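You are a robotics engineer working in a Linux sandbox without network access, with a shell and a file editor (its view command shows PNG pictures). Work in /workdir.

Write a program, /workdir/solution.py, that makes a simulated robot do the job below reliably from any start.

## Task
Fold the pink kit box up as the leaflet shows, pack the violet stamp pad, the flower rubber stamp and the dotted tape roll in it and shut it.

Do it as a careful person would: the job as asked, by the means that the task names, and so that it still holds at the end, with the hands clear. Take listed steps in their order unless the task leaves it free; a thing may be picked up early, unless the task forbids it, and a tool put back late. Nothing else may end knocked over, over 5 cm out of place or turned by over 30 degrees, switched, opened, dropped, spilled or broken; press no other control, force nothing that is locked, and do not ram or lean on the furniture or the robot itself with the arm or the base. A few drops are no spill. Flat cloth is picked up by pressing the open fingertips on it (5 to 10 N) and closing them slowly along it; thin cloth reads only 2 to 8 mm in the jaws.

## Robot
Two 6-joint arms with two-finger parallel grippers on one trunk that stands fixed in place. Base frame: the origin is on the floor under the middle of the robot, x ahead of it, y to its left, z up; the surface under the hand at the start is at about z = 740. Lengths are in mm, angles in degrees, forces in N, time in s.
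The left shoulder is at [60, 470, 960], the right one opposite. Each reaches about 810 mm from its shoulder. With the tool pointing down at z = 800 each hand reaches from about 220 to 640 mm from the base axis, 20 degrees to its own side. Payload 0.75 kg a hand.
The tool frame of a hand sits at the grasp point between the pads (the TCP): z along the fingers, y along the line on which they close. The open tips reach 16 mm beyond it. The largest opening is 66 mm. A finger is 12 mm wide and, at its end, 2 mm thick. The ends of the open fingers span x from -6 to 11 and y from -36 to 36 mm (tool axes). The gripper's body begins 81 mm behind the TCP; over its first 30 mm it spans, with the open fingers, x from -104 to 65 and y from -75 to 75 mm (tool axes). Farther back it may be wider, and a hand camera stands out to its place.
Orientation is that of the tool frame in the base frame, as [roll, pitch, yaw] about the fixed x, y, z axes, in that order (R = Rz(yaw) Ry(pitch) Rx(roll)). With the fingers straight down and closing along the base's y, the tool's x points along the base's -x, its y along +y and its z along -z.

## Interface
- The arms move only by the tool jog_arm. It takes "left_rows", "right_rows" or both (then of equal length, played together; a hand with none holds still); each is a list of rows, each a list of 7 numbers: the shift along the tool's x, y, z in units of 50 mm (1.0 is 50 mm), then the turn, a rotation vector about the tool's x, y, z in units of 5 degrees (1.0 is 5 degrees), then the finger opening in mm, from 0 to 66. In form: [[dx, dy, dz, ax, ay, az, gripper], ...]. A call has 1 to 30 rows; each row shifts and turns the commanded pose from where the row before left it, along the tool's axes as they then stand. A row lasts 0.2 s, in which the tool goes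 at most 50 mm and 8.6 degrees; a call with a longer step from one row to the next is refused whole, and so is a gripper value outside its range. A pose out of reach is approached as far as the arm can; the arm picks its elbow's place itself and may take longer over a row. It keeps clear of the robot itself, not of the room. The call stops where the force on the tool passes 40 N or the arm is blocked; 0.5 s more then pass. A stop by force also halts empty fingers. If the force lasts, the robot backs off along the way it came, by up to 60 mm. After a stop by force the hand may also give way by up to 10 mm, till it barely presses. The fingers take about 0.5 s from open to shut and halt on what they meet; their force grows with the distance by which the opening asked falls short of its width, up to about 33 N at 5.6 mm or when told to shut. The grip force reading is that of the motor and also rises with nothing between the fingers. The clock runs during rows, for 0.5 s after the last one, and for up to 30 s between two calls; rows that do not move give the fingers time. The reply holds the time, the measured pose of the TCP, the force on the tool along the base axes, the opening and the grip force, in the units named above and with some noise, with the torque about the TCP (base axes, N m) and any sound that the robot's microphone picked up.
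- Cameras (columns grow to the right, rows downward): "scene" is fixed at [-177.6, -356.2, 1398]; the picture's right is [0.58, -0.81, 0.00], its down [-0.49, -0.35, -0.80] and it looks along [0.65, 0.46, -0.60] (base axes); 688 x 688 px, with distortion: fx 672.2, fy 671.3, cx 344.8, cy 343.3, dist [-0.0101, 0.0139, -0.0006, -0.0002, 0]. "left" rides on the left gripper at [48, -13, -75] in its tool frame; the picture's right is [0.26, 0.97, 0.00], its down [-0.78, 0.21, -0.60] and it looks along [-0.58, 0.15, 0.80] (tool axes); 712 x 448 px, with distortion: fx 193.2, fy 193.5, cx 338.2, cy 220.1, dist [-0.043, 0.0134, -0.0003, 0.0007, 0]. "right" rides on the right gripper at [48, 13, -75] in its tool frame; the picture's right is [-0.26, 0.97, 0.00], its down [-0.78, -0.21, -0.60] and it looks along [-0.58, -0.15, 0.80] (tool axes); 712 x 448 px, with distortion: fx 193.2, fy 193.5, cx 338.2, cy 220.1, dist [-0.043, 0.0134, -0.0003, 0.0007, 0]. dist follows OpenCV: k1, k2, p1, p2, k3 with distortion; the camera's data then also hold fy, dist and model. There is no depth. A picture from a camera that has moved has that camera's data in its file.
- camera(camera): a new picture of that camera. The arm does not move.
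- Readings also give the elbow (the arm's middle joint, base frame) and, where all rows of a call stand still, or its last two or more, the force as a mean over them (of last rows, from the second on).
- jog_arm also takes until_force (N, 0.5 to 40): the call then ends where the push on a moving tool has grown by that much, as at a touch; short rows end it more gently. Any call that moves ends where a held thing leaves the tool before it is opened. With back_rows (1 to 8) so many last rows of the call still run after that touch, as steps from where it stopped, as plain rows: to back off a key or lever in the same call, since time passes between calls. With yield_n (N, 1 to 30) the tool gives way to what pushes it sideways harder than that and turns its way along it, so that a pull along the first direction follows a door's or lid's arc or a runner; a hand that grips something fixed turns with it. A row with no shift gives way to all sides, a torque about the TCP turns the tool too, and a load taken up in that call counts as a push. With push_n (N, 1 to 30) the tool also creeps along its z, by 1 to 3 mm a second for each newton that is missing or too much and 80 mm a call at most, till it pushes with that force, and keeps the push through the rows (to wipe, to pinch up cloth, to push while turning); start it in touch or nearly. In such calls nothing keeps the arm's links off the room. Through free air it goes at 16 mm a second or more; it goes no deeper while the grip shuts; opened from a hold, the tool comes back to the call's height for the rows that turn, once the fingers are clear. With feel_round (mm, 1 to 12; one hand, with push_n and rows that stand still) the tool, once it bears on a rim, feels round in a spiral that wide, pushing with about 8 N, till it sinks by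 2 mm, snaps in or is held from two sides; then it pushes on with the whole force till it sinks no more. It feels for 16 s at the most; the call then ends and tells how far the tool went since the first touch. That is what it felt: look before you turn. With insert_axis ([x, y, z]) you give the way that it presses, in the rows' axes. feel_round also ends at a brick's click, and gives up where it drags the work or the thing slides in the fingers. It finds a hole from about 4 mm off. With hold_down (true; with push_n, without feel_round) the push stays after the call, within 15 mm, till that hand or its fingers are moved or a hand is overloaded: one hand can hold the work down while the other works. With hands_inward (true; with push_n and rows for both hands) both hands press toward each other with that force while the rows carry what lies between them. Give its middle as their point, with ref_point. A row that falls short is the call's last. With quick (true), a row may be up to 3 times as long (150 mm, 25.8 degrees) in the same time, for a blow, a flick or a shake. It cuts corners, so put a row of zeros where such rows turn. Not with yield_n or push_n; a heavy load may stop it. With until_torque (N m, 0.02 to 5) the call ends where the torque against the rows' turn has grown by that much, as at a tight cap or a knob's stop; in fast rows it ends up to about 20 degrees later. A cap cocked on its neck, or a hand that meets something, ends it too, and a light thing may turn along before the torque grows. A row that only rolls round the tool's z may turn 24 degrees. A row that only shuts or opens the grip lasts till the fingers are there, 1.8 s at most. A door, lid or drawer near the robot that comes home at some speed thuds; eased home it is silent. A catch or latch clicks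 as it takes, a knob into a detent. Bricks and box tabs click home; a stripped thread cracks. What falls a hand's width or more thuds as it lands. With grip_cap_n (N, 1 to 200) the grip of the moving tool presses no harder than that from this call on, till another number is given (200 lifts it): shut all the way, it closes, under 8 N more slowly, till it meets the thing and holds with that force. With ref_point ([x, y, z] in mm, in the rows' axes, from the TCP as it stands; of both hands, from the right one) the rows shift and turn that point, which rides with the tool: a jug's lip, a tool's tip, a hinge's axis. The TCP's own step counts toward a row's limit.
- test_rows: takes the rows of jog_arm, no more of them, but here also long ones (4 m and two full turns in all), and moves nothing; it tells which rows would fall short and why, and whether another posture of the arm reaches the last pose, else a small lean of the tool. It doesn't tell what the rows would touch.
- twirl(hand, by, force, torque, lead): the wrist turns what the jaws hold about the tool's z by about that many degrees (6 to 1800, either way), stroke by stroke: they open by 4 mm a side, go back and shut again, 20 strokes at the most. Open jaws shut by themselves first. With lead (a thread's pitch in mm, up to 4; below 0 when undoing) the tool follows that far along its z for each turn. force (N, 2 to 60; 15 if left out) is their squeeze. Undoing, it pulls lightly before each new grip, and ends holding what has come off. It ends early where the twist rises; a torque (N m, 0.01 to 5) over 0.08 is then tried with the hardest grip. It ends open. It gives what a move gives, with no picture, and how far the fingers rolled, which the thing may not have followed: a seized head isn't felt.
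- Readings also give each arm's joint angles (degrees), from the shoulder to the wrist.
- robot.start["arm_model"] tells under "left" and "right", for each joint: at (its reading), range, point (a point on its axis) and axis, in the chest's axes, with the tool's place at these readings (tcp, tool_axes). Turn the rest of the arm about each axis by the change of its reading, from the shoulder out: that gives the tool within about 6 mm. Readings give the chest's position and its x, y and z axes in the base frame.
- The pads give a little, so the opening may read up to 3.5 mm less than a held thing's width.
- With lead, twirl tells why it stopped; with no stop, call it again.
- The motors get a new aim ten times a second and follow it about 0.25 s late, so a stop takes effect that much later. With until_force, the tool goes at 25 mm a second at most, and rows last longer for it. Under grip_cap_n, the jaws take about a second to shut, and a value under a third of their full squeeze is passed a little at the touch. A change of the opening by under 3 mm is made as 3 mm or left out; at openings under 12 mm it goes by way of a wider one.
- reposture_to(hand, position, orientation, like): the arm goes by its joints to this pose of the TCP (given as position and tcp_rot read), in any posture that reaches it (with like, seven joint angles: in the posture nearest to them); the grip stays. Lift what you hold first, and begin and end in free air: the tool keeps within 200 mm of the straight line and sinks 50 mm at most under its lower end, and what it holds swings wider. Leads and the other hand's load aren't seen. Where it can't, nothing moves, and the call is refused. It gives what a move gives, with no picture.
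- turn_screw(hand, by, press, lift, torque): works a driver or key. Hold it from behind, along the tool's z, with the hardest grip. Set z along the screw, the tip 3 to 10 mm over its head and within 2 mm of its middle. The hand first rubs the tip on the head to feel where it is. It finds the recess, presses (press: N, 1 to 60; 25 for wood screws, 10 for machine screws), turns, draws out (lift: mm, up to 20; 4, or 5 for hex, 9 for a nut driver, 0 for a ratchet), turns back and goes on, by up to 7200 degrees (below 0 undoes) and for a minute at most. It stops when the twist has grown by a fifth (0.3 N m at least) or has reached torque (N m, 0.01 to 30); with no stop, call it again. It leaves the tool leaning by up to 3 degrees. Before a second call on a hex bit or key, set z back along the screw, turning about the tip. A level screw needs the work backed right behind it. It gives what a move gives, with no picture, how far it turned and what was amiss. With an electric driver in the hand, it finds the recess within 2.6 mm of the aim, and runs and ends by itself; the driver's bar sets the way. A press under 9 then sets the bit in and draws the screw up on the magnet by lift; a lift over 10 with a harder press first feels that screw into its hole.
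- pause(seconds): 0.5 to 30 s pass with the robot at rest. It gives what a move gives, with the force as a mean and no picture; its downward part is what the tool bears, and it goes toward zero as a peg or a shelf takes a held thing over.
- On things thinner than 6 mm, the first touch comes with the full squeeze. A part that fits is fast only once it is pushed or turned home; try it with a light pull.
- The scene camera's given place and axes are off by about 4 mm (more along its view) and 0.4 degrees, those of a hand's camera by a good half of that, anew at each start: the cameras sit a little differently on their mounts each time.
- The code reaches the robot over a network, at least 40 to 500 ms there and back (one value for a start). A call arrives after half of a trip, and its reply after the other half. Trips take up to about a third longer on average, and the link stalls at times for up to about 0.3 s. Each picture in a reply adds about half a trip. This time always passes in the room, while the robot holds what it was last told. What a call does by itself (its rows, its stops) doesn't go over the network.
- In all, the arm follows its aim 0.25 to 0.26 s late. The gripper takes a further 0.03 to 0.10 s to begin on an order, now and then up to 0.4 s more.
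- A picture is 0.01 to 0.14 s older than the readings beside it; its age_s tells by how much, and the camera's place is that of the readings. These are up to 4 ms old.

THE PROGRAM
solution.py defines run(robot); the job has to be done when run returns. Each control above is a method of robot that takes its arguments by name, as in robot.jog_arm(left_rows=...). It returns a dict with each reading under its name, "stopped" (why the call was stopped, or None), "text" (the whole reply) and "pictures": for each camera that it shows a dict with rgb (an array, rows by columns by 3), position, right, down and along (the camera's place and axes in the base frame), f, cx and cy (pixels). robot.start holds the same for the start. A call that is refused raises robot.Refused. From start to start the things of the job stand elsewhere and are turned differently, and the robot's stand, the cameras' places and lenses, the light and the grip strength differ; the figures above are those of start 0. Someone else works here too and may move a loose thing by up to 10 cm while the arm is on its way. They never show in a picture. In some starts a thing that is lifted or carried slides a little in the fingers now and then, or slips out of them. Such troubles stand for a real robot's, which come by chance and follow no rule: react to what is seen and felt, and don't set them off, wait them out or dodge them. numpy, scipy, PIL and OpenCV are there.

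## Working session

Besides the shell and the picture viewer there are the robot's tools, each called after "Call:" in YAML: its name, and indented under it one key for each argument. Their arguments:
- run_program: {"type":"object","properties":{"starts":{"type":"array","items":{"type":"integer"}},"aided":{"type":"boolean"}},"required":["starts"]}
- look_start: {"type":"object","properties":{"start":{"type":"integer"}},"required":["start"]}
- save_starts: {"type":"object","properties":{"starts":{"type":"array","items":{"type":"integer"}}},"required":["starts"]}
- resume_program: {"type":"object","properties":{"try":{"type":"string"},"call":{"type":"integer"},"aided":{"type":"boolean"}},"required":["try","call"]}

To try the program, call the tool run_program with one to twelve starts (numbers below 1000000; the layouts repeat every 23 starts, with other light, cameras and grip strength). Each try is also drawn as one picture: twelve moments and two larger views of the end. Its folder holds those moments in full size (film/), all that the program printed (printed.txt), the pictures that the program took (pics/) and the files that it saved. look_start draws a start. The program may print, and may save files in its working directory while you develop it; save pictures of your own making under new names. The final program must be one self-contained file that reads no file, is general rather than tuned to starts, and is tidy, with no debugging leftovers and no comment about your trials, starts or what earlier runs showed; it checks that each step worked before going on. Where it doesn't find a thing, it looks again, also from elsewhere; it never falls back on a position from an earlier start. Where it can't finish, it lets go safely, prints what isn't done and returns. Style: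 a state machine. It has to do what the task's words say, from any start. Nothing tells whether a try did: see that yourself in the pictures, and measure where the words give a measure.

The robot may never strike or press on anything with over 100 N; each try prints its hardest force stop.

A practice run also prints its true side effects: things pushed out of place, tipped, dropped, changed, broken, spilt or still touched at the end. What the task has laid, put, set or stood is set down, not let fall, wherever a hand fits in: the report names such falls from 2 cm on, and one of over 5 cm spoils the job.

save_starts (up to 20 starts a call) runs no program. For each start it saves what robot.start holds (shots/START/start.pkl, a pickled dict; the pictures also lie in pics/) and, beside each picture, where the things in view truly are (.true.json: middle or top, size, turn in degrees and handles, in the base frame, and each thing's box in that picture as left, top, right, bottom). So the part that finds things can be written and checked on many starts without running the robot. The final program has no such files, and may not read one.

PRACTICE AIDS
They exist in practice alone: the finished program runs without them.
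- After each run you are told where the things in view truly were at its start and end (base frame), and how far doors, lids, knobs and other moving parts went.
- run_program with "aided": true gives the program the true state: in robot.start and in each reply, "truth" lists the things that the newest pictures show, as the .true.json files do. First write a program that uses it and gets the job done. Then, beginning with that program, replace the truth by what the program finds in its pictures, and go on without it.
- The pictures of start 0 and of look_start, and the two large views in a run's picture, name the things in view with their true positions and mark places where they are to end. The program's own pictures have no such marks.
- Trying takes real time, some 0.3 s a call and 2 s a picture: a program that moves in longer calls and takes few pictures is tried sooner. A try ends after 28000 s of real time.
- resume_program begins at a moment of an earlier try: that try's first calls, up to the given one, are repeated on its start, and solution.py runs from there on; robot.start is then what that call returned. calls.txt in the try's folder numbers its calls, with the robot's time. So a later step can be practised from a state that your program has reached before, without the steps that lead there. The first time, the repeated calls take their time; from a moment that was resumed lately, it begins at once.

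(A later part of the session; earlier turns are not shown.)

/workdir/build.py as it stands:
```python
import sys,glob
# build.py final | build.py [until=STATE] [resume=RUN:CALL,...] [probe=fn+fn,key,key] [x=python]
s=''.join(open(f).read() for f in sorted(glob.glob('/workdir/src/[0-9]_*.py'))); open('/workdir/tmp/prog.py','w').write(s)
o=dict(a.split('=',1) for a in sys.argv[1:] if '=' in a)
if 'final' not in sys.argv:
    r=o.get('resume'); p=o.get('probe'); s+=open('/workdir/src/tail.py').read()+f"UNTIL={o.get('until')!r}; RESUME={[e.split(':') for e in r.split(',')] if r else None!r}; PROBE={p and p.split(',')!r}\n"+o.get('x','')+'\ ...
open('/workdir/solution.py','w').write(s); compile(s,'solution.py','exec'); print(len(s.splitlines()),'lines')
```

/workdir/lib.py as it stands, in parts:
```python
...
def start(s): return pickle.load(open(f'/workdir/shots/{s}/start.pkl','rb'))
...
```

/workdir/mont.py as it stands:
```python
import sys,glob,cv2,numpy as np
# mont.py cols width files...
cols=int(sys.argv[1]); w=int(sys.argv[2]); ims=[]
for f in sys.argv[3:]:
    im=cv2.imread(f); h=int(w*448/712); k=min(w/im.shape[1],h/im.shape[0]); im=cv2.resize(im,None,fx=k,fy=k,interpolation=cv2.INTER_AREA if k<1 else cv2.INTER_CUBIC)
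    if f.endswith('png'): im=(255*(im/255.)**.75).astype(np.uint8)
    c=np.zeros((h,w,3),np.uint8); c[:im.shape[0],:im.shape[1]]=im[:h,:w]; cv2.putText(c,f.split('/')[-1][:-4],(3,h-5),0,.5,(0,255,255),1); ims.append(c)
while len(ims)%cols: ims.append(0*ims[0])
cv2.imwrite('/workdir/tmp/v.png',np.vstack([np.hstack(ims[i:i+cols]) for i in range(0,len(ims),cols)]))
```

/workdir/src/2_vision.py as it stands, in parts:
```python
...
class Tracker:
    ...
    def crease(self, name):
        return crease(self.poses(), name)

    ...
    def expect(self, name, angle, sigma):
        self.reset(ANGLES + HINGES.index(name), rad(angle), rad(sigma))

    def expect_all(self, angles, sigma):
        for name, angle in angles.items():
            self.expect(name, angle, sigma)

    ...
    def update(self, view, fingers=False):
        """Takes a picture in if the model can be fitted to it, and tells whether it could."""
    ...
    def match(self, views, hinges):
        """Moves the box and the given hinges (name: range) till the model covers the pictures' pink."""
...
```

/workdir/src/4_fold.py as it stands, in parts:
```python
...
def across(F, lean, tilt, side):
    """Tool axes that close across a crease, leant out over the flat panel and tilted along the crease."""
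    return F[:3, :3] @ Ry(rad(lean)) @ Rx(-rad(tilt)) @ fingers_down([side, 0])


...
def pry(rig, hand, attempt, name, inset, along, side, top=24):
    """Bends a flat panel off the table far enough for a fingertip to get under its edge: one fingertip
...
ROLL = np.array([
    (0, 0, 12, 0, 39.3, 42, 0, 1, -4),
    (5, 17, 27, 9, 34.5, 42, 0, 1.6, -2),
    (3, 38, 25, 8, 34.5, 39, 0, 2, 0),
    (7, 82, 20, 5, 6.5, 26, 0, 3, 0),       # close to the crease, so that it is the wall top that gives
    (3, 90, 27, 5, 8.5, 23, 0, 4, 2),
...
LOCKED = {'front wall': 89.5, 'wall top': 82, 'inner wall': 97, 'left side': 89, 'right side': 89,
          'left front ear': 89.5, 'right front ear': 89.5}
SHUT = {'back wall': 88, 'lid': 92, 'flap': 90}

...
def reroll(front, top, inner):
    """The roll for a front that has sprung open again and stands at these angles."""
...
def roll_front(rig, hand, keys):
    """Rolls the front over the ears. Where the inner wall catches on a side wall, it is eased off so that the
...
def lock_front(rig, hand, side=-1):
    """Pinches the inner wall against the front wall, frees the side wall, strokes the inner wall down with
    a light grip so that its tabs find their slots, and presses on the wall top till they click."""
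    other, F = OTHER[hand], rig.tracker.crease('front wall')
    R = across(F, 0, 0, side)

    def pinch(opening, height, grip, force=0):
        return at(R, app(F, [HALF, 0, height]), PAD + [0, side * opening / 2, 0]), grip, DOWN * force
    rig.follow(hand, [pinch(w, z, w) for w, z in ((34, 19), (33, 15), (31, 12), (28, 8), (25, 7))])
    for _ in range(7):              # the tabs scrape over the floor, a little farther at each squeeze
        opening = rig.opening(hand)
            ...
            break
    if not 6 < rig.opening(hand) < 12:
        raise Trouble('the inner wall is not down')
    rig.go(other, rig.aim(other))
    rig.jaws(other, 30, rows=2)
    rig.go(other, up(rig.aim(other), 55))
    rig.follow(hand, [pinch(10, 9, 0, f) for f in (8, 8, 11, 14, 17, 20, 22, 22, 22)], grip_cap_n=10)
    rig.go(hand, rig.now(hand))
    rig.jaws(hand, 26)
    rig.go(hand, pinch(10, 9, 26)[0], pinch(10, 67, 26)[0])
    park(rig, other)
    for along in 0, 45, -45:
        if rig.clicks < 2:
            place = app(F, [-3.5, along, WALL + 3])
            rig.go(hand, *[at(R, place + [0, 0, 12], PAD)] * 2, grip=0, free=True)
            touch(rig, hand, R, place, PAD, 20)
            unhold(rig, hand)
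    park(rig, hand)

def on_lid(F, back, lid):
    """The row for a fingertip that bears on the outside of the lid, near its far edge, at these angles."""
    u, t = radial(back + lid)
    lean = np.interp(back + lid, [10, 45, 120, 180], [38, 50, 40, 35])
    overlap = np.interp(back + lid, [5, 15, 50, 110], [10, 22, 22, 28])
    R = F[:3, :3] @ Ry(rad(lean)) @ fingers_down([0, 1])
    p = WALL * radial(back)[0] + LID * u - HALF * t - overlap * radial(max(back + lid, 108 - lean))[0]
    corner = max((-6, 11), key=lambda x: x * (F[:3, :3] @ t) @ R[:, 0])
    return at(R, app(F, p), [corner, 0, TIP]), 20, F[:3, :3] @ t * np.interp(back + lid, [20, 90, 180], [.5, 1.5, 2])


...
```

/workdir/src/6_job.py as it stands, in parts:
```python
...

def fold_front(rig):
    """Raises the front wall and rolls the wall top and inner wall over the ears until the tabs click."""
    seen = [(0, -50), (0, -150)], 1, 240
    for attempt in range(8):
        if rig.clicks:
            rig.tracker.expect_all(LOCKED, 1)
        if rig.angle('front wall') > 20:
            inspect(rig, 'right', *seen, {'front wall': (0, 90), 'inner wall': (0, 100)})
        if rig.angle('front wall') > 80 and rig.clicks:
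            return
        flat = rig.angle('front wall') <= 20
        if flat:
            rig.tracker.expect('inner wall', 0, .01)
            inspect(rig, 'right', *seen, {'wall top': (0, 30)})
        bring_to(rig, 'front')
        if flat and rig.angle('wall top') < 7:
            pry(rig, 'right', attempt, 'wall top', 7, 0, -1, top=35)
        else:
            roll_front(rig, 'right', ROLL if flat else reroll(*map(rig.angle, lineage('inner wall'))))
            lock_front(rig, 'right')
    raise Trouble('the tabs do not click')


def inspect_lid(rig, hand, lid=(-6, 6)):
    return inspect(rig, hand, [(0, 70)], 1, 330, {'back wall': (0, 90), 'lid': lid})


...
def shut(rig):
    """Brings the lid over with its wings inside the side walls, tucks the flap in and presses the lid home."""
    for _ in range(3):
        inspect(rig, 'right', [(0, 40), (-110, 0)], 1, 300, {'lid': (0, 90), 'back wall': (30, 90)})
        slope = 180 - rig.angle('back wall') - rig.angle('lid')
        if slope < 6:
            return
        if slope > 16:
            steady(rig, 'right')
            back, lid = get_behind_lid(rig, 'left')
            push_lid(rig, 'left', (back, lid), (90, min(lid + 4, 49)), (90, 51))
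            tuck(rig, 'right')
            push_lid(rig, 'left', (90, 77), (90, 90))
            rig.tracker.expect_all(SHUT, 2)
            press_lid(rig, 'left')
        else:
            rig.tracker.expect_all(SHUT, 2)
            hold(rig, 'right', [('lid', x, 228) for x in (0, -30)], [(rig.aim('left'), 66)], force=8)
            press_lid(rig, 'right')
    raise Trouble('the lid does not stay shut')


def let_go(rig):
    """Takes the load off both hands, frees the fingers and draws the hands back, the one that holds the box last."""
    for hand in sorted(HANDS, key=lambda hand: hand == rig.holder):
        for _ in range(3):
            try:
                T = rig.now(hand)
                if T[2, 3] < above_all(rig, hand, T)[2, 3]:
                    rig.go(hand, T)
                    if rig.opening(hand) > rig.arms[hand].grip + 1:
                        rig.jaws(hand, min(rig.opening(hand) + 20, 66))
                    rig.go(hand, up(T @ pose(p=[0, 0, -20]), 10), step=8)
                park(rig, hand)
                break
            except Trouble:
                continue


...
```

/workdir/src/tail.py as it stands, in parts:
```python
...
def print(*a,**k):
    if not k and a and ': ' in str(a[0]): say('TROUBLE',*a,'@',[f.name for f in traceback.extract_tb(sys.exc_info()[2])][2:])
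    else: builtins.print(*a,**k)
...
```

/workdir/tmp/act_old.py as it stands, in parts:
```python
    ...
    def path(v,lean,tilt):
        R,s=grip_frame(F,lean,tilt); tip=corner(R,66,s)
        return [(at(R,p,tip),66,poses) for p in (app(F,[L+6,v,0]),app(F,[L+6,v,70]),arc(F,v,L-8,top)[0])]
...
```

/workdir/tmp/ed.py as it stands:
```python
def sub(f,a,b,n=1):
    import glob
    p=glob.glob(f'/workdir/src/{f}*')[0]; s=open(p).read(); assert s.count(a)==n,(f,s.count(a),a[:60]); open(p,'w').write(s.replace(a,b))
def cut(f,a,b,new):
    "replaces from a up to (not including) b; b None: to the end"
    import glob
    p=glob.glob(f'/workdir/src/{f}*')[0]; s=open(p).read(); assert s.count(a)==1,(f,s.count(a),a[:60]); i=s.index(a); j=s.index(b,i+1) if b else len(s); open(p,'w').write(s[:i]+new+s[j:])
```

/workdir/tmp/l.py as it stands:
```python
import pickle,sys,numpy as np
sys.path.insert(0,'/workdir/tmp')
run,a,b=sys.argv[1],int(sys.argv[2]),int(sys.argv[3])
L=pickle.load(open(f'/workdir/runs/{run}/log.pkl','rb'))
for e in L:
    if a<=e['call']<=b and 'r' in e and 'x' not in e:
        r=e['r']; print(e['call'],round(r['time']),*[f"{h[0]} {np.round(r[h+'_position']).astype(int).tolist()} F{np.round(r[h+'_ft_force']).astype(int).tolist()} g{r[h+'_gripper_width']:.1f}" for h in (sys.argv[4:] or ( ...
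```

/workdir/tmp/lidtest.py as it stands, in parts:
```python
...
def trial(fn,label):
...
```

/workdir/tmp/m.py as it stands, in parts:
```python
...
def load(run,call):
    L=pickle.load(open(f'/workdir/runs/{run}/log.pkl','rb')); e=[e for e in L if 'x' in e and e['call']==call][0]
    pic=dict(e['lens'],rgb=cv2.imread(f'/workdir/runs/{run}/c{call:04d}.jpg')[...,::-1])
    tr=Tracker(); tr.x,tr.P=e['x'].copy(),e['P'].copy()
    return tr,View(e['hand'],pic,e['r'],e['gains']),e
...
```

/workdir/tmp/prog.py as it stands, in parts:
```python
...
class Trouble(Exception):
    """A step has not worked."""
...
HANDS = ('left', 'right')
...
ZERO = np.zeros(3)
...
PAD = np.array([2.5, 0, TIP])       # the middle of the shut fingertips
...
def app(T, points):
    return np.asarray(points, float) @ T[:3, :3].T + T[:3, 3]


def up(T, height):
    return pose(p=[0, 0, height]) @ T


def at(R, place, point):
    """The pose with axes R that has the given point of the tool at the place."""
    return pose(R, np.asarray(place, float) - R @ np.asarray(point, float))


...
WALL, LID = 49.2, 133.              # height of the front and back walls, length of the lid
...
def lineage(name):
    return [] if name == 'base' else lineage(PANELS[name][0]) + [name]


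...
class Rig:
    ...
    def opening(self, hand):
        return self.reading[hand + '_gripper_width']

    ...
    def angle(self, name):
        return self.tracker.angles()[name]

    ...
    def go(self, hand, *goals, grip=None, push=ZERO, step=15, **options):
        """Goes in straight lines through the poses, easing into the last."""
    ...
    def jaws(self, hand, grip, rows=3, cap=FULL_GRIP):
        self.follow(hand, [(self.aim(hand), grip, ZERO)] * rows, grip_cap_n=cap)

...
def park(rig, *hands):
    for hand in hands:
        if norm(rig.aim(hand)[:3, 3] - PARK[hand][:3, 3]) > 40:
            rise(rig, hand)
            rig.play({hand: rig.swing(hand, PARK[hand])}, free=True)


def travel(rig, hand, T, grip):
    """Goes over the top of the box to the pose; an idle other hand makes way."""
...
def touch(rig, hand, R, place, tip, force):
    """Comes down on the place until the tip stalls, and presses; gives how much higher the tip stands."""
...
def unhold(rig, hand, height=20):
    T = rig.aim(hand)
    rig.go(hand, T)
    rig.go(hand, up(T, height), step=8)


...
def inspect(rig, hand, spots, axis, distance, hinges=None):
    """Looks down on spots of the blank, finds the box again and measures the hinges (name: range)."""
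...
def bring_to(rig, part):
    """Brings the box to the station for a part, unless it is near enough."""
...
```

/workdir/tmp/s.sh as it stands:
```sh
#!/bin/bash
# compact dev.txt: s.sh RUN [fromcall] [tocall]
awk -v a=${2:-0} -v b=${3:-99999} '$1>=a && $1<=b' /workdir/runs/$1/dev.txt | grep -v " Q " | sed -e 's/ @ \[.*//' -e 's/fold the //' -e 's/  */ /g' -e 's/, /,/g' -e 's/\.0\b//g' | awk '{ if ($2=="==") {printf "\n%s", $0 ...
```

```bash
cd /workdir; cat > tmp/expo.py <<'E'
import sys,glob,pickle,numpy as np,cv2
sys.path.insert(0,'/workdir/tmp')
from prog import *
rows=[]
for d in sorted(glob.glob('/workdir/shots/*'),key=lambda d:int(d.split('/')[-1])):
    try: S=pickle.load(open(d+'/start.pkl','rb'))
    except Exception as e: print(d,e); continue
    for h in HANDS:
        im=S['pictures'][h]['rgb']; f=cv2.GaussianBlur(im.astype(np.float32),(0,0),1.5)
        red=(f[...,0]-f[...,1]); m=(red>8)&(np.abs(f[...,1]-f[...,2])<.6*red+6)&(f.sum(-1)>200); m[260:]=0
        g=(red<-8)&(f[...,1]>f[...,2])&(f.sum(-1)>200); g[260:]=0
        rows.append((int(d.split('/')[-1]),h[0],(im.max(-1)>250).mean(),np.median(f[m],0) if m.any() else ZERO,np.median(f[g],0) if g.any() else ZERO,np.median(im)))
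rows.sort(key=lambda r:-r[3][1])
print(len(rows))
for r in rows[:22]+rows[30::18]+rows[-4:]: print(r[0],r[1],'sat %.2f'%r[2],r[3].astype(int),r[4].astype(int),r[5])
E
python3 tmp/expo.py; python3 - <<'E'
import cv2,numpy as np,glob
for f in sorted(glob.glob('/workdir/runs/060_start47/c00*.jpg'))[:14]:
    im=cv2.imread(f)[...,::-1].astype(float); print(f[-8:],'mean',im.mean().round(),'median',np.median(im),'lin',(((im/255)**2.2).mean()).round(3),'sat',(im.max(-1)>250).mean().round(2))
E
```

```text
160
212 r sat 0.18 [254 196 192] [196 228 194] 185.0
24 r sat 0.15 [253 188 181] [176 211 174] 136.0
7 r sat 0.10 [253 188 178] [173 200 163] 138.0
29 l sat 0.20 [254 186 175] [190 215 174] 170.0
1 r sat 0.07 [249 182 179] [175 209 177] 132.0
231 r sat 0.00 [232 175 181] [153 188 167] 130.0
7 l sat 0.05 [238 172 162] [174 203 165] 159.0
211 r sat 0.00 [233 172 175] [160 192 169] 148.0
19 r sat 0.00 [226 171 173] [154 190 166] 132.0
211 l sat 0.06 [244 171 166] [170 194 162] 107.0
237 r sat 0.01 [232 170 160] [158 188 152] 127.0
239 r sat 0.07 [249 170 156] [171 190 150] 146.0
202 l sat 0.01 [231 169 171] [166 200 175] 97.0
207 r sat 0.00 [222 167 165] [146 181 154] 135.0
237 l sat 0.01 [222 164 155] [159 192 157] 149.0
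19 l sat 0.00 [221 164 166] [147 178 156] 86.0
231 l sat 0.00 [220 164 168] [151 184 163] 109.0
29 r sat 0.02 [237 163 151] [172 192 153] 147.0
229 r sat 0.00 [222 163 154] [152 181 148] 91.0
23 l sat 0.04 [222 159 151] [161 192 157] 143.0
233 l sat 0.04 [226 159 157] [167 194 167] 152.0
11 r sat 0.00 [210 158 159] [149 184 160] 112.0
221 r sat 0.00 [226 152 141] [159 173 138] 124.0
22 r sat 0.00 [190 144 149] [129 161 143] 87.0
10 r sat 0.00 [199 139 128] [135 157 124] 110.0
203 r sat 0.00 [186 135 135] [127 155 131] 100.0
0 r sat 0.00 [187 133 131] [128 152 128] 100.0
28 l sat 0.00 [186 128 123] [126 146 120] 99.0
226 l sat 0.00 [177 122 114] [116 138 109] 73.0
14 l sat 0.00 [158 109 104] [106 124 101] 55.0
14 l sat 0.00 [158 109 104] [106 124 101] 55.0
27 r sat 0.00 [163 108 100] [112 123  97] 92.0
225 l sat 0.00 [175  90  91] [113 172 167] 105.0
210 r sat 0.00 [99 86 76] [152 178 150] 93.0
0004.jpg mean 170.0 median 211.0 lin 0.548 sat 0.47
0006.jpg mean 180.0 median 237.0 lin 0.605 sat 0.56
0008.jpg mean 159.0 median 156.0 lin 0.486 sat 0.4
0010.jpg mean 166.0 median 207.0 lin 0.523 sat 0.45
0012.jpg mean 169.0 median 208.0 lin 0.543 sat 0.46
0015.jpg mean 174.0 median 222.0 lin 0.571 sat 0.5
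0017.jpg mean 177.0 median 231.0 lin 0.589 sat 0.54
0019.jpg mean 154.0 median 148.0 lin 0.46 sat 0.38
0021.jpg mean 173.0 median 223.0 lin 0.564 sat 0.49
0023.jpg mean 173.0 median 217.0 lin 0.563 sat 0.49
0026.jpg mean 159.0 median 190.0 lin 0.484 sat 0.41
0028.jpg mean 169.0 median 198.0 lin 0.541 sat 0.48
0030.jpg mean 168.0 median 207.0 lin 0.532 sat 0.46
0032.jpg mean 182.0 median 247.0 lin 0.622 sat 0.59
```

```bash
cd /workdir; python3 tmp/l.py 060_start61 397 465 | cut -c1-100 | awk 'NR>5'; ls runs/060_start61/c04[0-6]*.jpg; python3 mont.py 2 712 runs/060_start61/v0418.jpg runs/060_start61/c0416.jpg runs/060_start61/v0422.jpg  runs/060_start61/v0392.jpg
```

```text
403 997 l [276, 394, 1020] F[4, -2, 0] g11.6 r [392, -219, 762] F[1, 1, 3] g65.7
404 997 l [276, 394, 1020] F[3, -1, 0] g11.6 r [392, -219, 759] F[0, -1, 2] g65.7
405 998 l [276, 394, 1020] F[4, 0, 0] g11.6 r [392, -220, 759] F[-2, -3, 8] g65.9
406 999 l [276, 394, 1020] F[2, -2, 1] g11.6 r [392, -220, 759] F[-3, -3, 12] g65.9
407 1000 l [276, 394, 1020] F[2, -2, 0] g11.6 r [392, -220, 759] F[-6, -3, 27] g65.7
408 1005 l [276, 394, 1020] F[2, -1, 0] g11.6 r [391, -217, 760] F[-10, -8, 26] g60.6
409 1007 l [276, 394, 1020] F[2, -1, 0] g11.6 r [389, -213, 766] F[-12, -10, 28] g60.0
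410 1010 l [276, 394, 1020] F[2, -2, 1] g11.6 r [388, -208, 770] F[-13, -12, 30] g58.7
411 1012 l [276, 394, 1020] F[1, -2, -1] g11.6 r [388, -202, 773] F[-12, -12, 30] g56.8
412 1018 l [276, 394, 1020] F[2, -1, 0] g11.6 r [388, -202, 773] F[-10, -9, 28] g56.8
413 1020 l [276, 394, 1020] F[1, -1, 0] g11.6 r [391, -210, 767] F[7, 7, -4] g46.7
414 1022 l [276, 394, 1020] F[2, 0, 0] g11.6 r [393, -212, 807] F[-1, -1, -5] g64.8
415 1023 l [276, 394, 1020] F[1, -1, 0] g11.6 r [392, -211, 849] F[0, -1, -4] g64.8
416 1025 l [276, 394, 1020] F[2, 0, 0] g11.6 r [409, -122, 903] F[-10, -9, -1] g64.8
418 1028 l [276, 394, 1020] F[1, 0, 0] g11.6 r [401, -219, 906] F[8, 7, -1] g64.8
420 1034 l [302, -32, 850] F[-6, 9, 1] g33.4 r [401, -220, 906] F[6, 5, 0] g64.8
421 1035 l [301, -31, 824] F[0, -1, 3] g33.4 r [401, -220, 906] F[6, 5, -1] g64.8
423 1038 l [306, -34, 770] F[-5, 7, 3] g33.4 r [401, -220, 906] F[5, 4, 0] g64.8
424 1039 l [311, -32, 770] F[-6, 8, 2] g1.7 r [400, -220, 906] F[6, 3, -2] g64.8
425 1040 l [311, -32, 768] F[3, -6, 19] g1.9 r [400, -220, 906] F[5, 3, -2] g64.8
426 1043 l [311, -32, 768] F[2, -6, 20] g1.9 r [404, -259, 862] F[8, 2, -3] g0.0
427 1044 l [311, -32, 768] F[2, -6, 20] g1.9 r [410, -259, 794] F[-3, -1, 3] g0.0
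429 1046 l [311, -32, 768] F[1, -5, 19] g1.9 r [413, -260, 767] F[-6, 0, 4] g0.0
430 1052 l [312, -31, 768] F[0, -2, 20] g2.1 r [405, -135, 829] F[10, 4, -2] g0.0
431 1059 l [313, -31, 769] F[-1, -1, 20] g1.9 r [409, -131, 804] F[-6, -6, 12] g44.6
432 1061 l [313, -31, 769] F[0, -1, 21] g1.9 r [410, -124, 798] F[-6, -6, 15] g35.0
433 1064 l [312, -31, 768] F[-1, -1, 19] g1.9 r [405, -136, 825] F[8, 6, -2] g47.3
434 1065 l [311, -31, 768] F[6, -9, 8] g1.9 r [404, -136, 825] F[7, 5, -3] g47.3
435 1067 l [311, -31, 769] F[6, -8, 9] g1.9 r [407, -133, 811] F[-6, -7, 4] g47.3
436 1069 l [311, -30, 769] F[4, -7, 9] g1.9 r [406, -130, 805] F[-6, -6, 6] g47.5
437 1071 l [311, -30, 769] F[4, -7, 9] g1.9 r [406, -129, 799] F[-3, -2, 6] g44.6
438 1073 l [311, -30, 769] F[4, -7, 8] g1.9 r [405, -126, 788] F[-8, -6, 6] g36.3
439 1075 l [311, -30, 768] F[4, -7, 9] g1.7 r [404, -124, 783] F[4, 6, 8] g27.6
440 1078 l [311, -30, 769] F[3, -5, 9] g1.7 r [403, -133, 780] F[7, 10, -2] g8.0
441 1080 l [311, -30, 768] F[4, -6, 8] g1.7 r [404, -133, 780] F[-1, 2, 22] g8.0
442 1081 l [311, -30, 769] F[-3, 6, -5] g1.7 r [404, -133, 780] F[0, 1, 23] g8.0
443 1082 l [313, -34, 773] F[-1, 1, -4] g29.8 r [404, -133, 780] F[0, 2, 21] g8.0
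444 1084 l [311, -32, 823] F[2, 0, -6] g29.8 r [404, -133, 780] F[0, 2, 22] g8.0
445 1086 l [311, -32, 824] F[2, -1, -5] g29.8 r [401, -136, 765] F[5, 8, 16] g8.9
446 1087 l [311, -33, 824] F[1, -1, -5] g29.8 r [401, -137, 765] F[6, 5, 5] g8.7
447 1088 l [311, -33, 824] F[0, -2, -5] g29.8 r [400, -138, 763] F[4, 3, 2] g25.8
448 1090 l [311, -33, 825] F[1, -3, -4] g29.8 r [401, -140, 827] F[-1, 1, -6] g26.6
449 1092 l [309, -32, 865] F[0, -1, -5] g29.8 r [401, -140, 828] F[0, 0, -6] g26.6
450 1097 l [277, 394, 1020] F[5, -3, 2] g29.8 r [402, -139, 829] F[0, 1, -5] g26.6
451 1098 l [277, 395, 1020] F[6, -3, 2] g29.8 r [401, -140, 824] F[0, 2, 3] g8.2
452 1099 l [277, 395, 1020] F[5, -2, 3] g29.8 r [401, -136, 819] F[1, 0, 3] g8.2
453 1100 l [277, 395, 1020] F[6, -3, 2] g29.8 r [400, -136, 816] F[0, -2, 2] g8.2
454 1101 l [276, 395, 1020] F[5, -3, 2] g29.8 r [401, -136, 815] F[1, 1, 2] g8.2
455 1101 l [276, 395, 1020] F[4, -2, 2] g29.8 r [401, -135, 814] F[1, 1, 2] g8.2
456 1102 l [276, 395, 1020] F[4, -3, 2] g29.8 r [401, -135, 811] F[1, 1, 2] g8.2
457 1103 l [276, 395, 1020] F[4, -3, 2] g29.8 r [400, -136, 808] F[0, 0, 3] g8.2
458 1104 l [276, 395, 1020] F[4, -3, 0] g29.8 r [401, -135, 807] F[2, 1, 3] g8.2
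459 1104 l [276, 395, 1020] F[5, -3, 1] g29.8 r [401, -136, 806] F[0, -1, 2] g8.2
460 1110 l [276, 396, 1019] F[3, -2, 1] g29.8 r [399, -137, 804] F[-3, -2, 1] g28.5
461 1113 l [276, 396, 1019] F[3, -1, 2] g29.8 r [401, -135, 838] F[1, 0, -6] g28.3
462 1114 l [276, 396, 1019] F[3, -3, 0] g29.8 r [400, -135, 870] F[0, 0, -5] g28.1
463 1119 l [276, 396, 1019] F[2, -1, 1] g29.8 r [269, -395, 1025] F[6, 3, 2] g28.5
464 1123 l [276, 396, 1019] F[2, -1, 0] g29.8 r [412, -117, 907] F[-9, -10, -1] g65.5
runs/060_start61/c0417.jpg
runs/060_start61/c0419.jpg
runs/060_start61/c0422.jpg
runs/060_start61/c0428.jpg
runs/060_start61/c0465.jpg
runs/060_start61/c0467.jpg
runs/060_start61/c0469.jpg[ WARN:0@0.007] global loadsave.cpp:275 findDecoder imread_('runs/060_start61/v0418.jpg'): can't open/read file: check file path/integrity
Traceback (most recent call last):
  File "/workdir/mont.py", line 5, in <module>
    im=cv2.imread(f); h=int(w*448/712); k=min(w/im.shape[1],h/im.shape[0]); im=cv2.resize(im,None,fx=k,fy=k,interpolation=cv2.INTER_AREA if k<1 else cv2.INTER_CUBIC)
                                                ^^^^^^^^
AttributeError: 'NoneType' object has no attribute 'shape'
```

View /workdir/tmp/v.png

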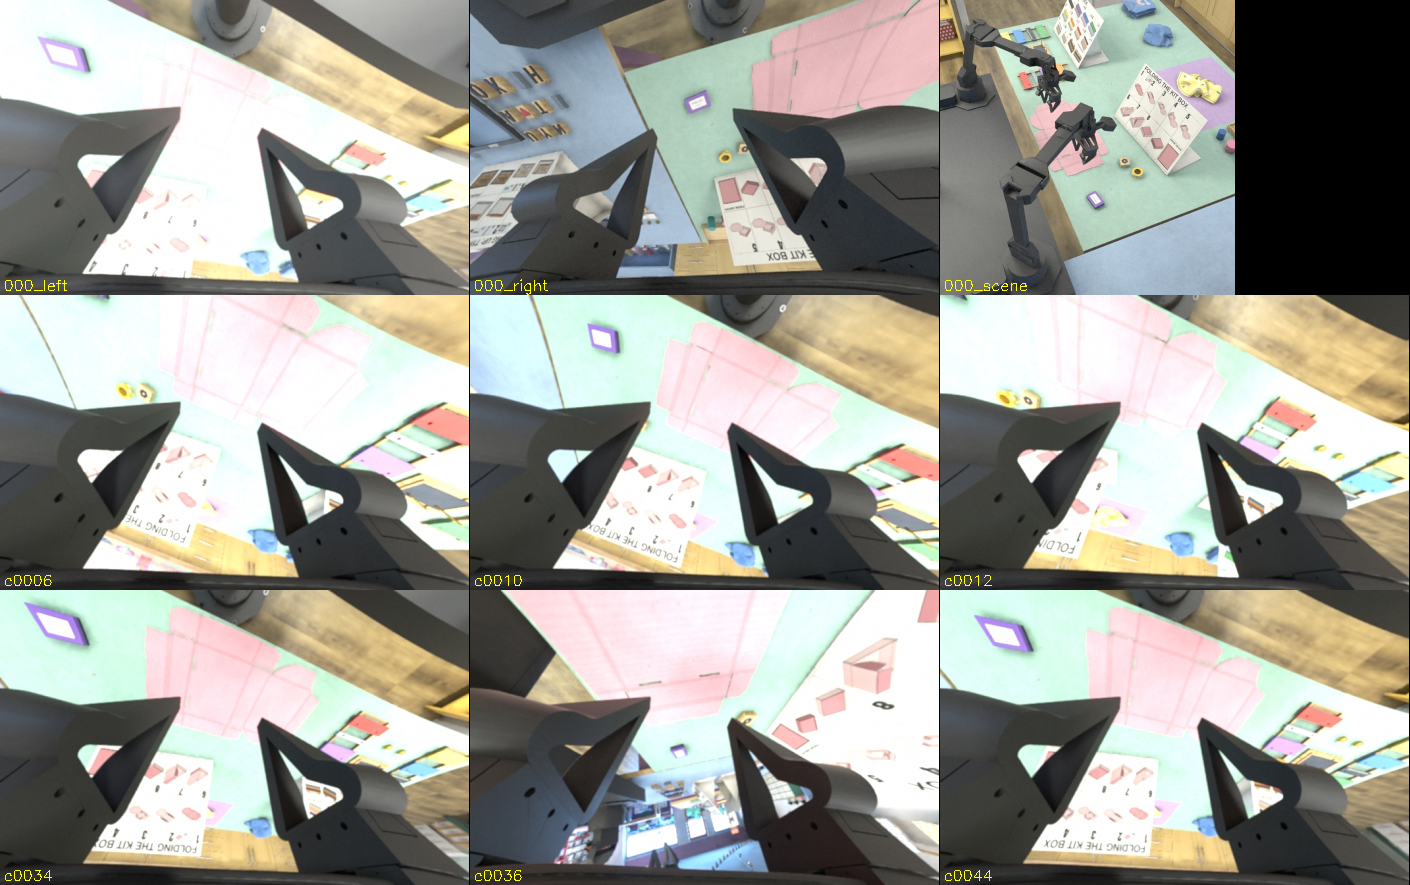

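```bash
cd /workdir; python3 mont.py 2 712 runs/060_start61/v0419.jpg runs/060_start61/v0428.jpg runs/060_start61/v0422.jpg runs/060_start61/c0465.jpg; python3 - <<'E'
import pickle
L=pickle.load(open('/workdir/runs/060_start61/log.pkl','rb'))
for e in L:
    if 'x' in e and 390<e['call']<470:
        print(e['call'],e['hand'],{k:v.get('now') for k,v in e['truth'].items() if k in('front wall','wall top','inner wall')})
E
python3 tmp/l.py 060_start46 440 470 right | cut -c1-60 | head -0; grep -h "wt [0-9]" runs/059*/dev.txt runs/060*/dev.txt | grep -v "wt 0/-0\|wt 1/-0" | awk '{printf "%s ", $NF}'
```

```text
392 right {'front wall': 0.0, 'wall top': -0.0, 'inner wall': 0.0}
396 right {'inner wall': 0.0, 'wall top': -0.0, 'front wall': 0.0}
396 right {'inner wall': 0.0, 'wall top': -0.0, 'front wall': 0.0}
399 right {'inner wall': 0.0, 'wall top': -0.0, 'front wall': 0.0}
419 right {'inner wall': 14.0, 'wall top': 3.8, 'front wall': -0.0}
419 right {'inner wall': 14.0, 'wall top': 3.8, 'front wall': -0.0}
422 left {'inner wall': 14.0, 'wall top': 3.8, 'front wall': -0.0}
428 right {'inner wall': 14.0, 'wall top': 3.8, 'front wall': 0.1}
467 right {'inner wall': 70.6}
467 right {'inner wall': 70.6}
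8/10.6 12/8.8 12/7.2 13/9.5 13/9.6 10/12.7 12/6.9 12/4.1 12/9.3 10/12.6 14/11.8 12/7.0 12/9.7 13/8.9 13/10.1 12/12.5 13/11.4 13/8.2 12/9.5 12/9.0 11/12.6 13/10.5 15/3.8 0/33.1 0/34.1 0/34.1 
```

View /workdir/tmp/v.png

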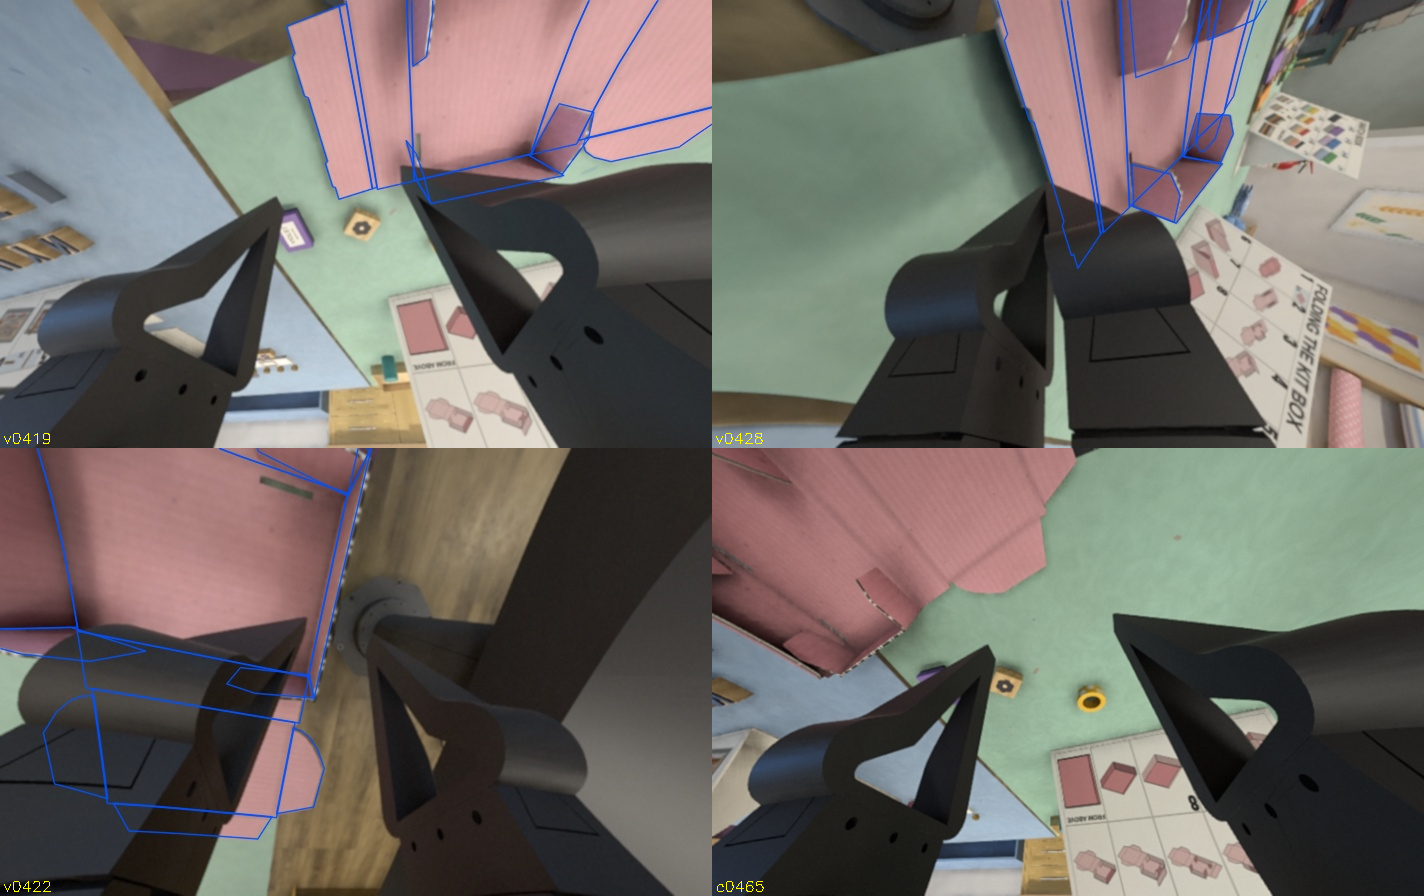

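```bash
cd /workdir/tmp; cat > e.py <<'E'
from ed import *
cut('4',"    rig.jaws(hand, 26)\n","def on_lid",'''    rig.jaws(hand, 66, rows=5)      # wide, or a front that springs open would hang in the fingers
    rig.go(hand, pinch(10, 9, 66)[0], pinch(10, 85, 66)[0])
    park(rig, other)


def click_tabs(rig, hand):
    """Presses on the wall top till the tabs click."""
    for along in 0, 45, -45:
        if rig.clicks < 2:
            F = rig.tracker.crease('front wall')
            contact = across(F, 0, 0, -1), app(F, [-3.5, along, WALL + 3]), PAD
            travel(rig, hand, up(at(*contact), 12), 0)
            touch(rig, hand, *contact, 20)
            unhold(rig, hand)


''')
sub('4','''    """Pinches the inner wall against the front wall, frees the side wall, strokes the inner wall down with
    a light grip so that its tabs find their slots, and presses on the wall top till they click."""''','''    """Pinches the inner wall against the front wall, frees the side wall, and strokes the inner wall down with
    a light grip so that its tabs find their slots."""''')
cut('6',"def fold_front(rig):","def inspect_lid",'''def fold_front(rig):
    """Raises the front wall and rolls the wall top and inner wall over the ears until the tabs click."""
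    seen = [(0, -50), (0, -150)], 1, 240
    for attempt in range(10):
        if rig.angle('front wall') > 20:
            inspect(rig, 'right', *seen, {'front wall': (0, 90), 'inner wall': (0, 100)})
        if rig.angle('front wall') > 80:
            rig.tracker.expect_all(LOCKED, 1)
            click_tabs(rig, 'right')
            if rig.clicks:
                return park(rig, 'right')
            continue
        flat = rig.angle('front wall') <= 20
        if flat:
            rig.tracker.expect('inner wall', 0, .01)
            inspect(rig, 'right', *seen, {'wall top': (0, 30)})
        bring_to(rig, 'front')
        if flat and rig.angle('wall top') < 7:
            pry(rig, 'right', attempt, 'wall top', 7, 0, -1, top=35)
        else:
            roll_front(rig, 'right', ROLL if flat else reroll(*map(rig.angle, lineage('inner wall'))))
            lock_front(rig, 'right')
    raise Trouble('the tabs do not click')


''')
sub('6',"rig.jaws(hand, min(rig.opening(hand) + 20, 66))","rig.jaws(hand, 24 if rig.opening(hand) < 5 else 66)")
E
python3 e.py; cd ..; python3 build.py resume=060_start61:392 "until=fold the left wing" "probe=roll_front+lock_front,wall top,inner wall,front wall,side,front ear" "x=PROBEC=('scene',); PROBEH=('right',); CHUNK=4; TRIES=2"; python3 tmp/l.py 060_start57 812 824 right | cut -c1-80; python3 tmp/l.py 060_start46 855 867 right | cut -c1-80
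```

```text
2068 lines
812 1936 r [289, -55, 965] F[6, 9, -1] g65.7
814 1940 r [401, -121, 857] F[0, 2, 4] g11.8
815 1941 r [402, -123, 827] F[2, 2, 2] g11.8
816 1942 r [403, -123, 819] F[0, 1, 2] g11.8
817 1942 r [403, -123, 817] F[2, 1, 4] g11.8
818 1943 r [403, -123, 815] F[2, 0, 2] g11.8
819 1944 r [403, -123, 813] F[1, 1, 3] g11.8
820 1945 r [403, -123, 811] F[1, 0, 4] g11.8
821 1946 r [403, -123, 809] F[1, 1, 3] g11.8
822 1946 r [403, -123, 806] F[2, 2, 3] g11.8
823 1947 r [403, -123, 806] F[-8, -8, 2] g11.8
824 1949 r [400, -123, 836] F[1, 0, -6] g11.8
856 2045 r [407, -159, 849] F[0, 1, 3] g12.4
857 2047 r [409, -160, 820] F[1, 3, 2] g12.4
858 2048 r [409, -160, 810] F[2, 1, 2] g12.4
859 2048 r [409, -160, 808] F[1, 1, 3] g12.4
860 2049 r [409, -161, 804] F[-3, -2, 2] g12.4
861 2050 r [409, -161, 804] F[0, 0, 4] g12.4
862 2051 r [409, -161, 804] F[-1, -1, 6] g12.1
863 2052 r [409, -161, 804] F[-3, -2, 11] g12.4
864 2052 r [409, -161, 804] F[-5, -3, 12] g12.7
865 2083 r [410, -161, 804] F[0, 1, 12] g12.4
866 2103 r [410, -161, 804] F[-1, 0, 14] g12.4
867 2104 r [412, -160, 805] F[3, 2, -5] g12.4
```

Call:
resume_program:
  try: "060_start61"
  call: 392
  aided: true

```text
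start 61: the program ran to its end; ended at 1119 s after 119 calls; force stops 0; side effects: none; picture: runs/063_start61/film.png
truly, at the start (base frame, mm): pink kit box middle [465.0, 154.0, 741.0], turned 1.0 degrees; violet stamp pad middle [375.0, -139.0, 748.0], turned -142.0 degrees; pink kit box inside top [465.0, 156.0, 743.0], turned 1.0 degrees; flower rubber stamp middle [532.0, -222.0, 749.0], turned -42.0 degrees; dotted tape roll middle [605.0, -101.0, 749.0], turned -45.0 degrees; pink kit box left side middle [348.0, 152.0, 741.0], turned to 0.0 degrees (shut 90.0, open 0.0); pink kit box left front ear middle [350.0, 54.0, 741.0], turned to -0.0 degrees (shut 90.0, open 0.0); pink kit box left back ear middle [347.0, 248.0, 741.0], turned to 0.0 degrees (shut 90.0, open 0.0); pink kit box front wall middle [466.0, 58.0, 741.0], turned to -0.0 degrees (shut 90.0, open 0.0); pink kit box back wall middle [463.0, 250.0, 741.0], turned to -0.0 degrees (shut 90.0, open 0.0); pink kit box wall top middle [467.0, 30.0, 741.0], turned to -0.0 degrees (shut 90.0, open 0.0); pink kit box inner wall middle [467.0, 2.0, 741.0], turned to -0.0 degrees (shut 90.0, open 0.0); pink kit box left lid wing middle [356.0, 342.0, 741.0], turned to 0.0 degrees (shut 90.0, open 0.0); pink kit box lid middle [461.0, 341.0, 741.0], turned to -0.0 degrees (shut 90.0, open 0.0); pink kit box right side middle [581.0, 156.0, 741.0], turned to 0.0 degrees (shut 90.0, open 0.0); pink kit box right front ear middle [582.0, 59.0, 741.0], turned to -0.0 degrees (shut 90.0, open 0.0)
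truly, at the end (base frame, mm): pink kit box middle [398.0, -44.0, 742.0], turned -1.0 degrees; violet stamp pad middle [515.0, -328.0, 748.0], turned 180.0 degrees; pink kit box inside top [398.0, -42.0, 743.0], turned -1.0 degrees; flower rubber stamp middle [532.0, -222.0, 749.0], turned -42.0 degrees; dotted tape roll middle [605.0, -101.0, 749.0], turned -45.0 degrees; pink kit box lid flap middle [404.0, 230.0, 742.0], turned to 0.0 degrees (shut 90.0, open 0.0); poster letter h middle [265.0, -629.0, 752.0], turned -90.0 degrees; spacing quad middle [343.0, -629.0, 749.0], turned -90.0 degrees; red swatch pad middle [395.0, 630.0, 752.0], turned -90.0 degrees; pink kit box left lid wing middle [297.0, 149.0, 742.0], turned to 0.1 degrees (shut 90.0, open 0.0); pink kit box wall top middle [397.0, -112.0, 791.0], turned to 80.6 degrees (shut 90.0, open 0.0); spine bar middle [451.0, 630.0, 751.0], turned -90.0 degrees; pink kit box left front ear middle [335.0, -111.0, 766.0], turned to 89.6 degrees (shut 90.0, open 0.0); pink kit box lid middle [402.0, 144.0, 742.0], turned to -0.0 degrees (shut 90.0, open 0.0); pink kit box front wall middle [397.0, -115.0, 766.0], turned to 89.5 degrees (shut 90.0, open 0.0); poster letter n middle [421.0, -695.0, 752.0], turned -90.0 degrees
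truly, parts that move: pink kit box left side turns from 90 (shut) to 0 (open) degrees: 0 at the start, 0 to 135.7 on the way, 90.5 at the end; pink kit box left front ear turns from 90 (shut) to 0 (open) degrees: -0 at the start, -2.6 to 146.1 on the way, 89.6 at the end; pink kit box left back ear turns from 90 (shut) to 0 (open) degrees: 0 at the start, -2.6 to 147.8 on the way, 87.9 at the end; pink kit box front wall turns from 90 (shut) to 0 (open) degrees: -0 at the start, -0.1 to 91.6 on the way, 89.5 at the end; pink kit box back wall turns from 90 (shut) to 0 (open) degrees: -0 at the start, -0.8 to 0.6 on the way, -0 at the end; pink kit box wall top turns from 90 (shut) to 0 (open) degrees: -0 at the start, -0 to 98 on the way, 80.6 at the end; pink kit box inner wall turns from 90 (shut) to 0 (open) degrees: -0 at the start, -0 to 110 on the way, 98.5 at the end; pink kit box left lid wing turns from 90 (shut) to 0 (open) degrees: 0 at the start, 0 to 0.1 on the way, 0.1 at the end
```

```bash
cd /workdir; cut -c1-130 runs/063_start61/dev.txt | sed 's/, /,/g'
```

```text
392 resumed
392 == fold the front 0
396  insp [397,-65,-2]  wt -1/-0.0
414  pry
419  insp [398,-60,-1]  wt 15/9.8
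422 fit left 0.52
428 fit right 0.69
430  P 4 fw=0 iw=8 lfe=87 ls=92 rfe=77 rs=80 wt=10 r:F[-7,0,4]m[0,0,0]g0
432  P 8 fw=0 iw=8 lfe=87 ls=92 rfe=77 rs=80 wt=10 r:F[-5,-1,4]m[1,0,1]g0
434  P 4 fw=8 iw=14 lfe=87 ls=92 rfe=77 rs=80 wt=18 r:F[0,-3,-6]m[-5,1,0]g0
436  P 8 fw=27 iw=18 lfe=88 ls=92 rfe=77 rs=80 wt=22 r:F[-1,-3,-8]m[-5,0,-1]g0
438  P 12 fw=52 iw=17 lfe=89 ls=92 rfe=78 rs=78 wt=21 r:F[-7,-8,3]m[1,-4,-1]g0
440  P 16 fw=80 iw=11 lfe=89 ls=92 rfe=87 rs=76 wt=15 r:F[-6,-7,3]m[-2,-3,-1]g0
442  P 20 fw=91 iw=11 lfe=90 ls=92 rfe=93 rs=76 wt=16 r:F[-9,-12,3]m[-1,-4,-3]g0
444  P 24 fw=92 iw=12 lfe=114 ls=91 rfe=95 rs=76 wt=21 r:F[-8,-15,5]m[3,-10,-5]g0
446  P 28 fw=92 iw=14 lfe=117 ls=91 rfe=98 rs=77 wt=32 r:F[-10,-17,9]m[5,-14,-4]g0
448  P 32 fw=77 iw=10 lfe=110 ls=92 rfe=86 rs=77 wt=16 r:F[9,6,-4]m[-4,-2,-3]g0
450  P 36 fw=88 iw=10 lfe=110 ls=92 rfe=90 rs=77 wt=16 r:F[8,5,-4]m[-4,-3,-5]g46
452  P 40 fw=91 iw=21 lfe=113 ls=92 rfe=97 rs=78 wt=32 r:F[-6,-10,6]m[2,-10,-4]g49
454  P 44 fw=91 iw=21 lfe=113 ls=91 rfe=102 rs=81 wt=51 r:F[-7,-9,7]m[3,-9,-3]g49
456  P 48 fw=91 iw=21 lfe=110 ls=91 rfe=103 rs=83 wt=59 r:F[-7,-8,7]m[3,-8,-2]g46
458  P 52 fw=91 iw=21 lfe=110 ls=90 rfe=104 rs=85 wt=66 r:F[-7,-9,9]m[3,-8,-2]g46
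460  P 56 fw=91 iw=24 lfe=109 ls=90 rfe=104 rs=86 wt=67 r:F[-9,-10,14]m[3,-9,1]g45
462  P 60 fw=91 iw=26 lfe=106 ls=90 rfe=104 rs=86 wt=69 r:F[-14,-13,19]m[3,-9,3]g45
464  P 4 fw=91 iw=32 lfe=100 ls=91 rfe=99 rs=90 wt=81 r:F[-7,-6,11]m[4,-3,3]g38
466  P 8 fw=90 iw=31 lfe=90 ls=91 rfe=92 rs=90 wt=97 r:F[-4,-5,6]m[4,-1,0]g35
468  P 4 fw=90 iw=53 lfe=90 ls=90 rfe=90 rs=90 wt=98 r:F[2,4,7]m[2,2,3]g29
470  P 8 fw=90 iw=57 lfe=90 ls=91 rfe=90 rs=90 wt=98 r:F[8,10,-2]m[1,2,3]g25
472  P 4 fw=89 iw=70 lfe=90 ls=91 rfe=90 rs=89 wt=91 r:F[6,8,0]m[1,1,2]g20
474  P 8 fw=89 iw=75 lfe=90 ls=91 rfe=90 rs=89 wt=88 r:F[8,10,-3]m[1,3,0]g20
476  P 12 fw=90 iw=110 lfe=90 ls=92 rfe=90 rs=88 wt=70 r:F[1,4,-4]m[0,1,0]g8
478  P 16 fw=90 iw=110 lfe=90 ls=92 rfe=90 rs=88 wt=70 r:F[6,10,-5]m[0,1,0]g8
480  P 4 fw=90 iw=110 lfe=90 ls=92 rfe=90 rs=88 wt=70 r:F[1,2,12]m[0,1,2]g8
482  P 8 fw=90 iw=110 lfe=90 ls=91 rfe=90 rs=88 wt=70 r:F[-2,1,14]m[1,1,1]g8
486  P 4 fw=90 iw=109 lfe=90 ls=90 rfe=90 rs=88 wt=71 r:F[-2,0,14]m[1,1,1]g8
488  P 8 fw=90 iw=109 lfe=90 ls=90 rfe=90 rs=88 wt=71 r:F[-2,0,14]m[1,1,1]g8
489 heard: click,click
490  P 4 fw=90 iw=100 lfe=90 ls=90 rfe=90 rs=89 wt=80 r:F[3,4,19]m[1,1,0]g9
492  P 8 fw=90 iw=99 lfe=90 ls=90 rfe=90 rs=89 wt=81 r:F[0,2,14]m[-2,-3,-11]g9
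494  P 12 fw=90 iw=99 lfe=90 ls=90 rfe=90 rs=89 wt=81 r:F[1,2,13]m[-2,-3,-12]g9
497  P 4 fw=90 iw=98 lfe=90 ls=90 rfe=90 rs=89 wt=81 r:F[-8,-8,6]m[3,-1,0]g65
499  P 8 fw=90 iw=98 lfe=90 ls=90 rfe=90 rs=89 wt=81 r:F[-6,-8,6]m[3,-1,0]g65
501  P 4 fw=90 iw=98 lfe=90 ls=90 rfe=90 rs=89 wt=81 r:F[-2,0,-4]m[-1,-2,-3]g66
503  P 8 fw=90 iw=98 lfe=90 ls=90 rfe=90 rs=89 wt=81 r:F[0,0,-5]m[0,-2,-3]g66
510 fit right 0.69
510 fit right 0.66
510  insp [394,-43,-1]  fw 91/89.5 iw 50/98.5
511 == fold the left wing  1119
```

```bash
cd /workdir/tmp; cat > e.py <<'E'
from ed import *
sub('6',"""            rig.tracker.expect_all(LOCKED, 1)
            click_tabs(rig, 'right')
""","""            rig.tracker.expect_all(LOCKED, 1)
            inspect(rig, 'right', *seen)
            click_tabs(rig, 'right')
""")
sub('4',"SHUT = {'back wall': 88, 'lid': 92, 'flap': 90}","SHUT = {'back wall': 87.5, 'lid': 95, 'flap': 85}")
sub('6',"{'lid': (0, 90), 'back wall': (30, 90)}","{'lid': (0, 96), 'back wall': (28, 88)}")
E
python3 e.py; cd ..; python3 build.py >/dev/null; cat > tmp/lt2.py <<'E'
from lidtest import *
def new(tr,V):
    tr.expect_all(SHUT,2); tr.match(V,{'lid': (0, 96), 'back wall': (28, 88)})
    for v in V: tr.update(v)
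trial(new,'new')
E
(cd tmp; python3 lt2.py); W=2500 tmp/s.sh 060_start53 | grep "== pack"
```

```text
new bias 0.7 sd 3.2 -1/-3 -5/-2 2/-1 -5/0 -2/-3 -0/-2 1/-3 5/-3 -1/-2 -1/1 -1/5 -2/-2 4/-1 1/-2 -2/-2 -4/-0 -5/-3 -1/-3 2/-3 -1/-3 2/-3 -1/-2 2/-3 -1/-2 -1/-3 -1/-3 -5/-2 1/-3 2/-2 -0/-3 2/-2 -1/-3 -4/-3 -2/-3 -6/-3 -6/-2 -7/-2 -6/-2 -2/-2 -2/-3 fit 0.87
685 == pack the items 1685 | [394,-87,-3] (400,-87,-3) |689 item? rubber stamp 0.26 [ 518. -338. 140.] 19 ([524,-334,749],-135,0) |698 TROUBLE pack the items: the stamp pad is not in the fingers
702 == pack the items 1732 | [394,-87,-3] (400,-87,-3) |708 item? stamp pad 0.28 [ 500. -229. 163.] 17 ([508,-225,748],164,0) |710 item? stamp pad 0.45 [494. 170. 93.] 46 ([508,-225,748],164,0) |710 TROUBLE pack the items: there is no way to carry the stamp pad
713 == pack the items 1754 | [394,-87,-3] (400,-87,-3) |721 item? stamp pad 0.45 [496. 165. 91.] 46 ([508,-225,748],164,0) |721 TROUBLE pack the items: there is no way to carry the stamp pad
723 == pack the items 1783 | [394,-87,-3] (400,-87,-3) |742 moved stamp pad None [395. -85.] | [394,-87,-3] (400,-87,-3) |762 moved rubber stamp None [341. -81.] | [394,-87,-3] (400,-87,-3) |783 moved tape roll None [448. -88.] | [394,-88,-3] (400,-87,-3) |787 item? tape roll 0.37 [452. -91. 0.] 18 ([457,-89,752],-99,0)
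```

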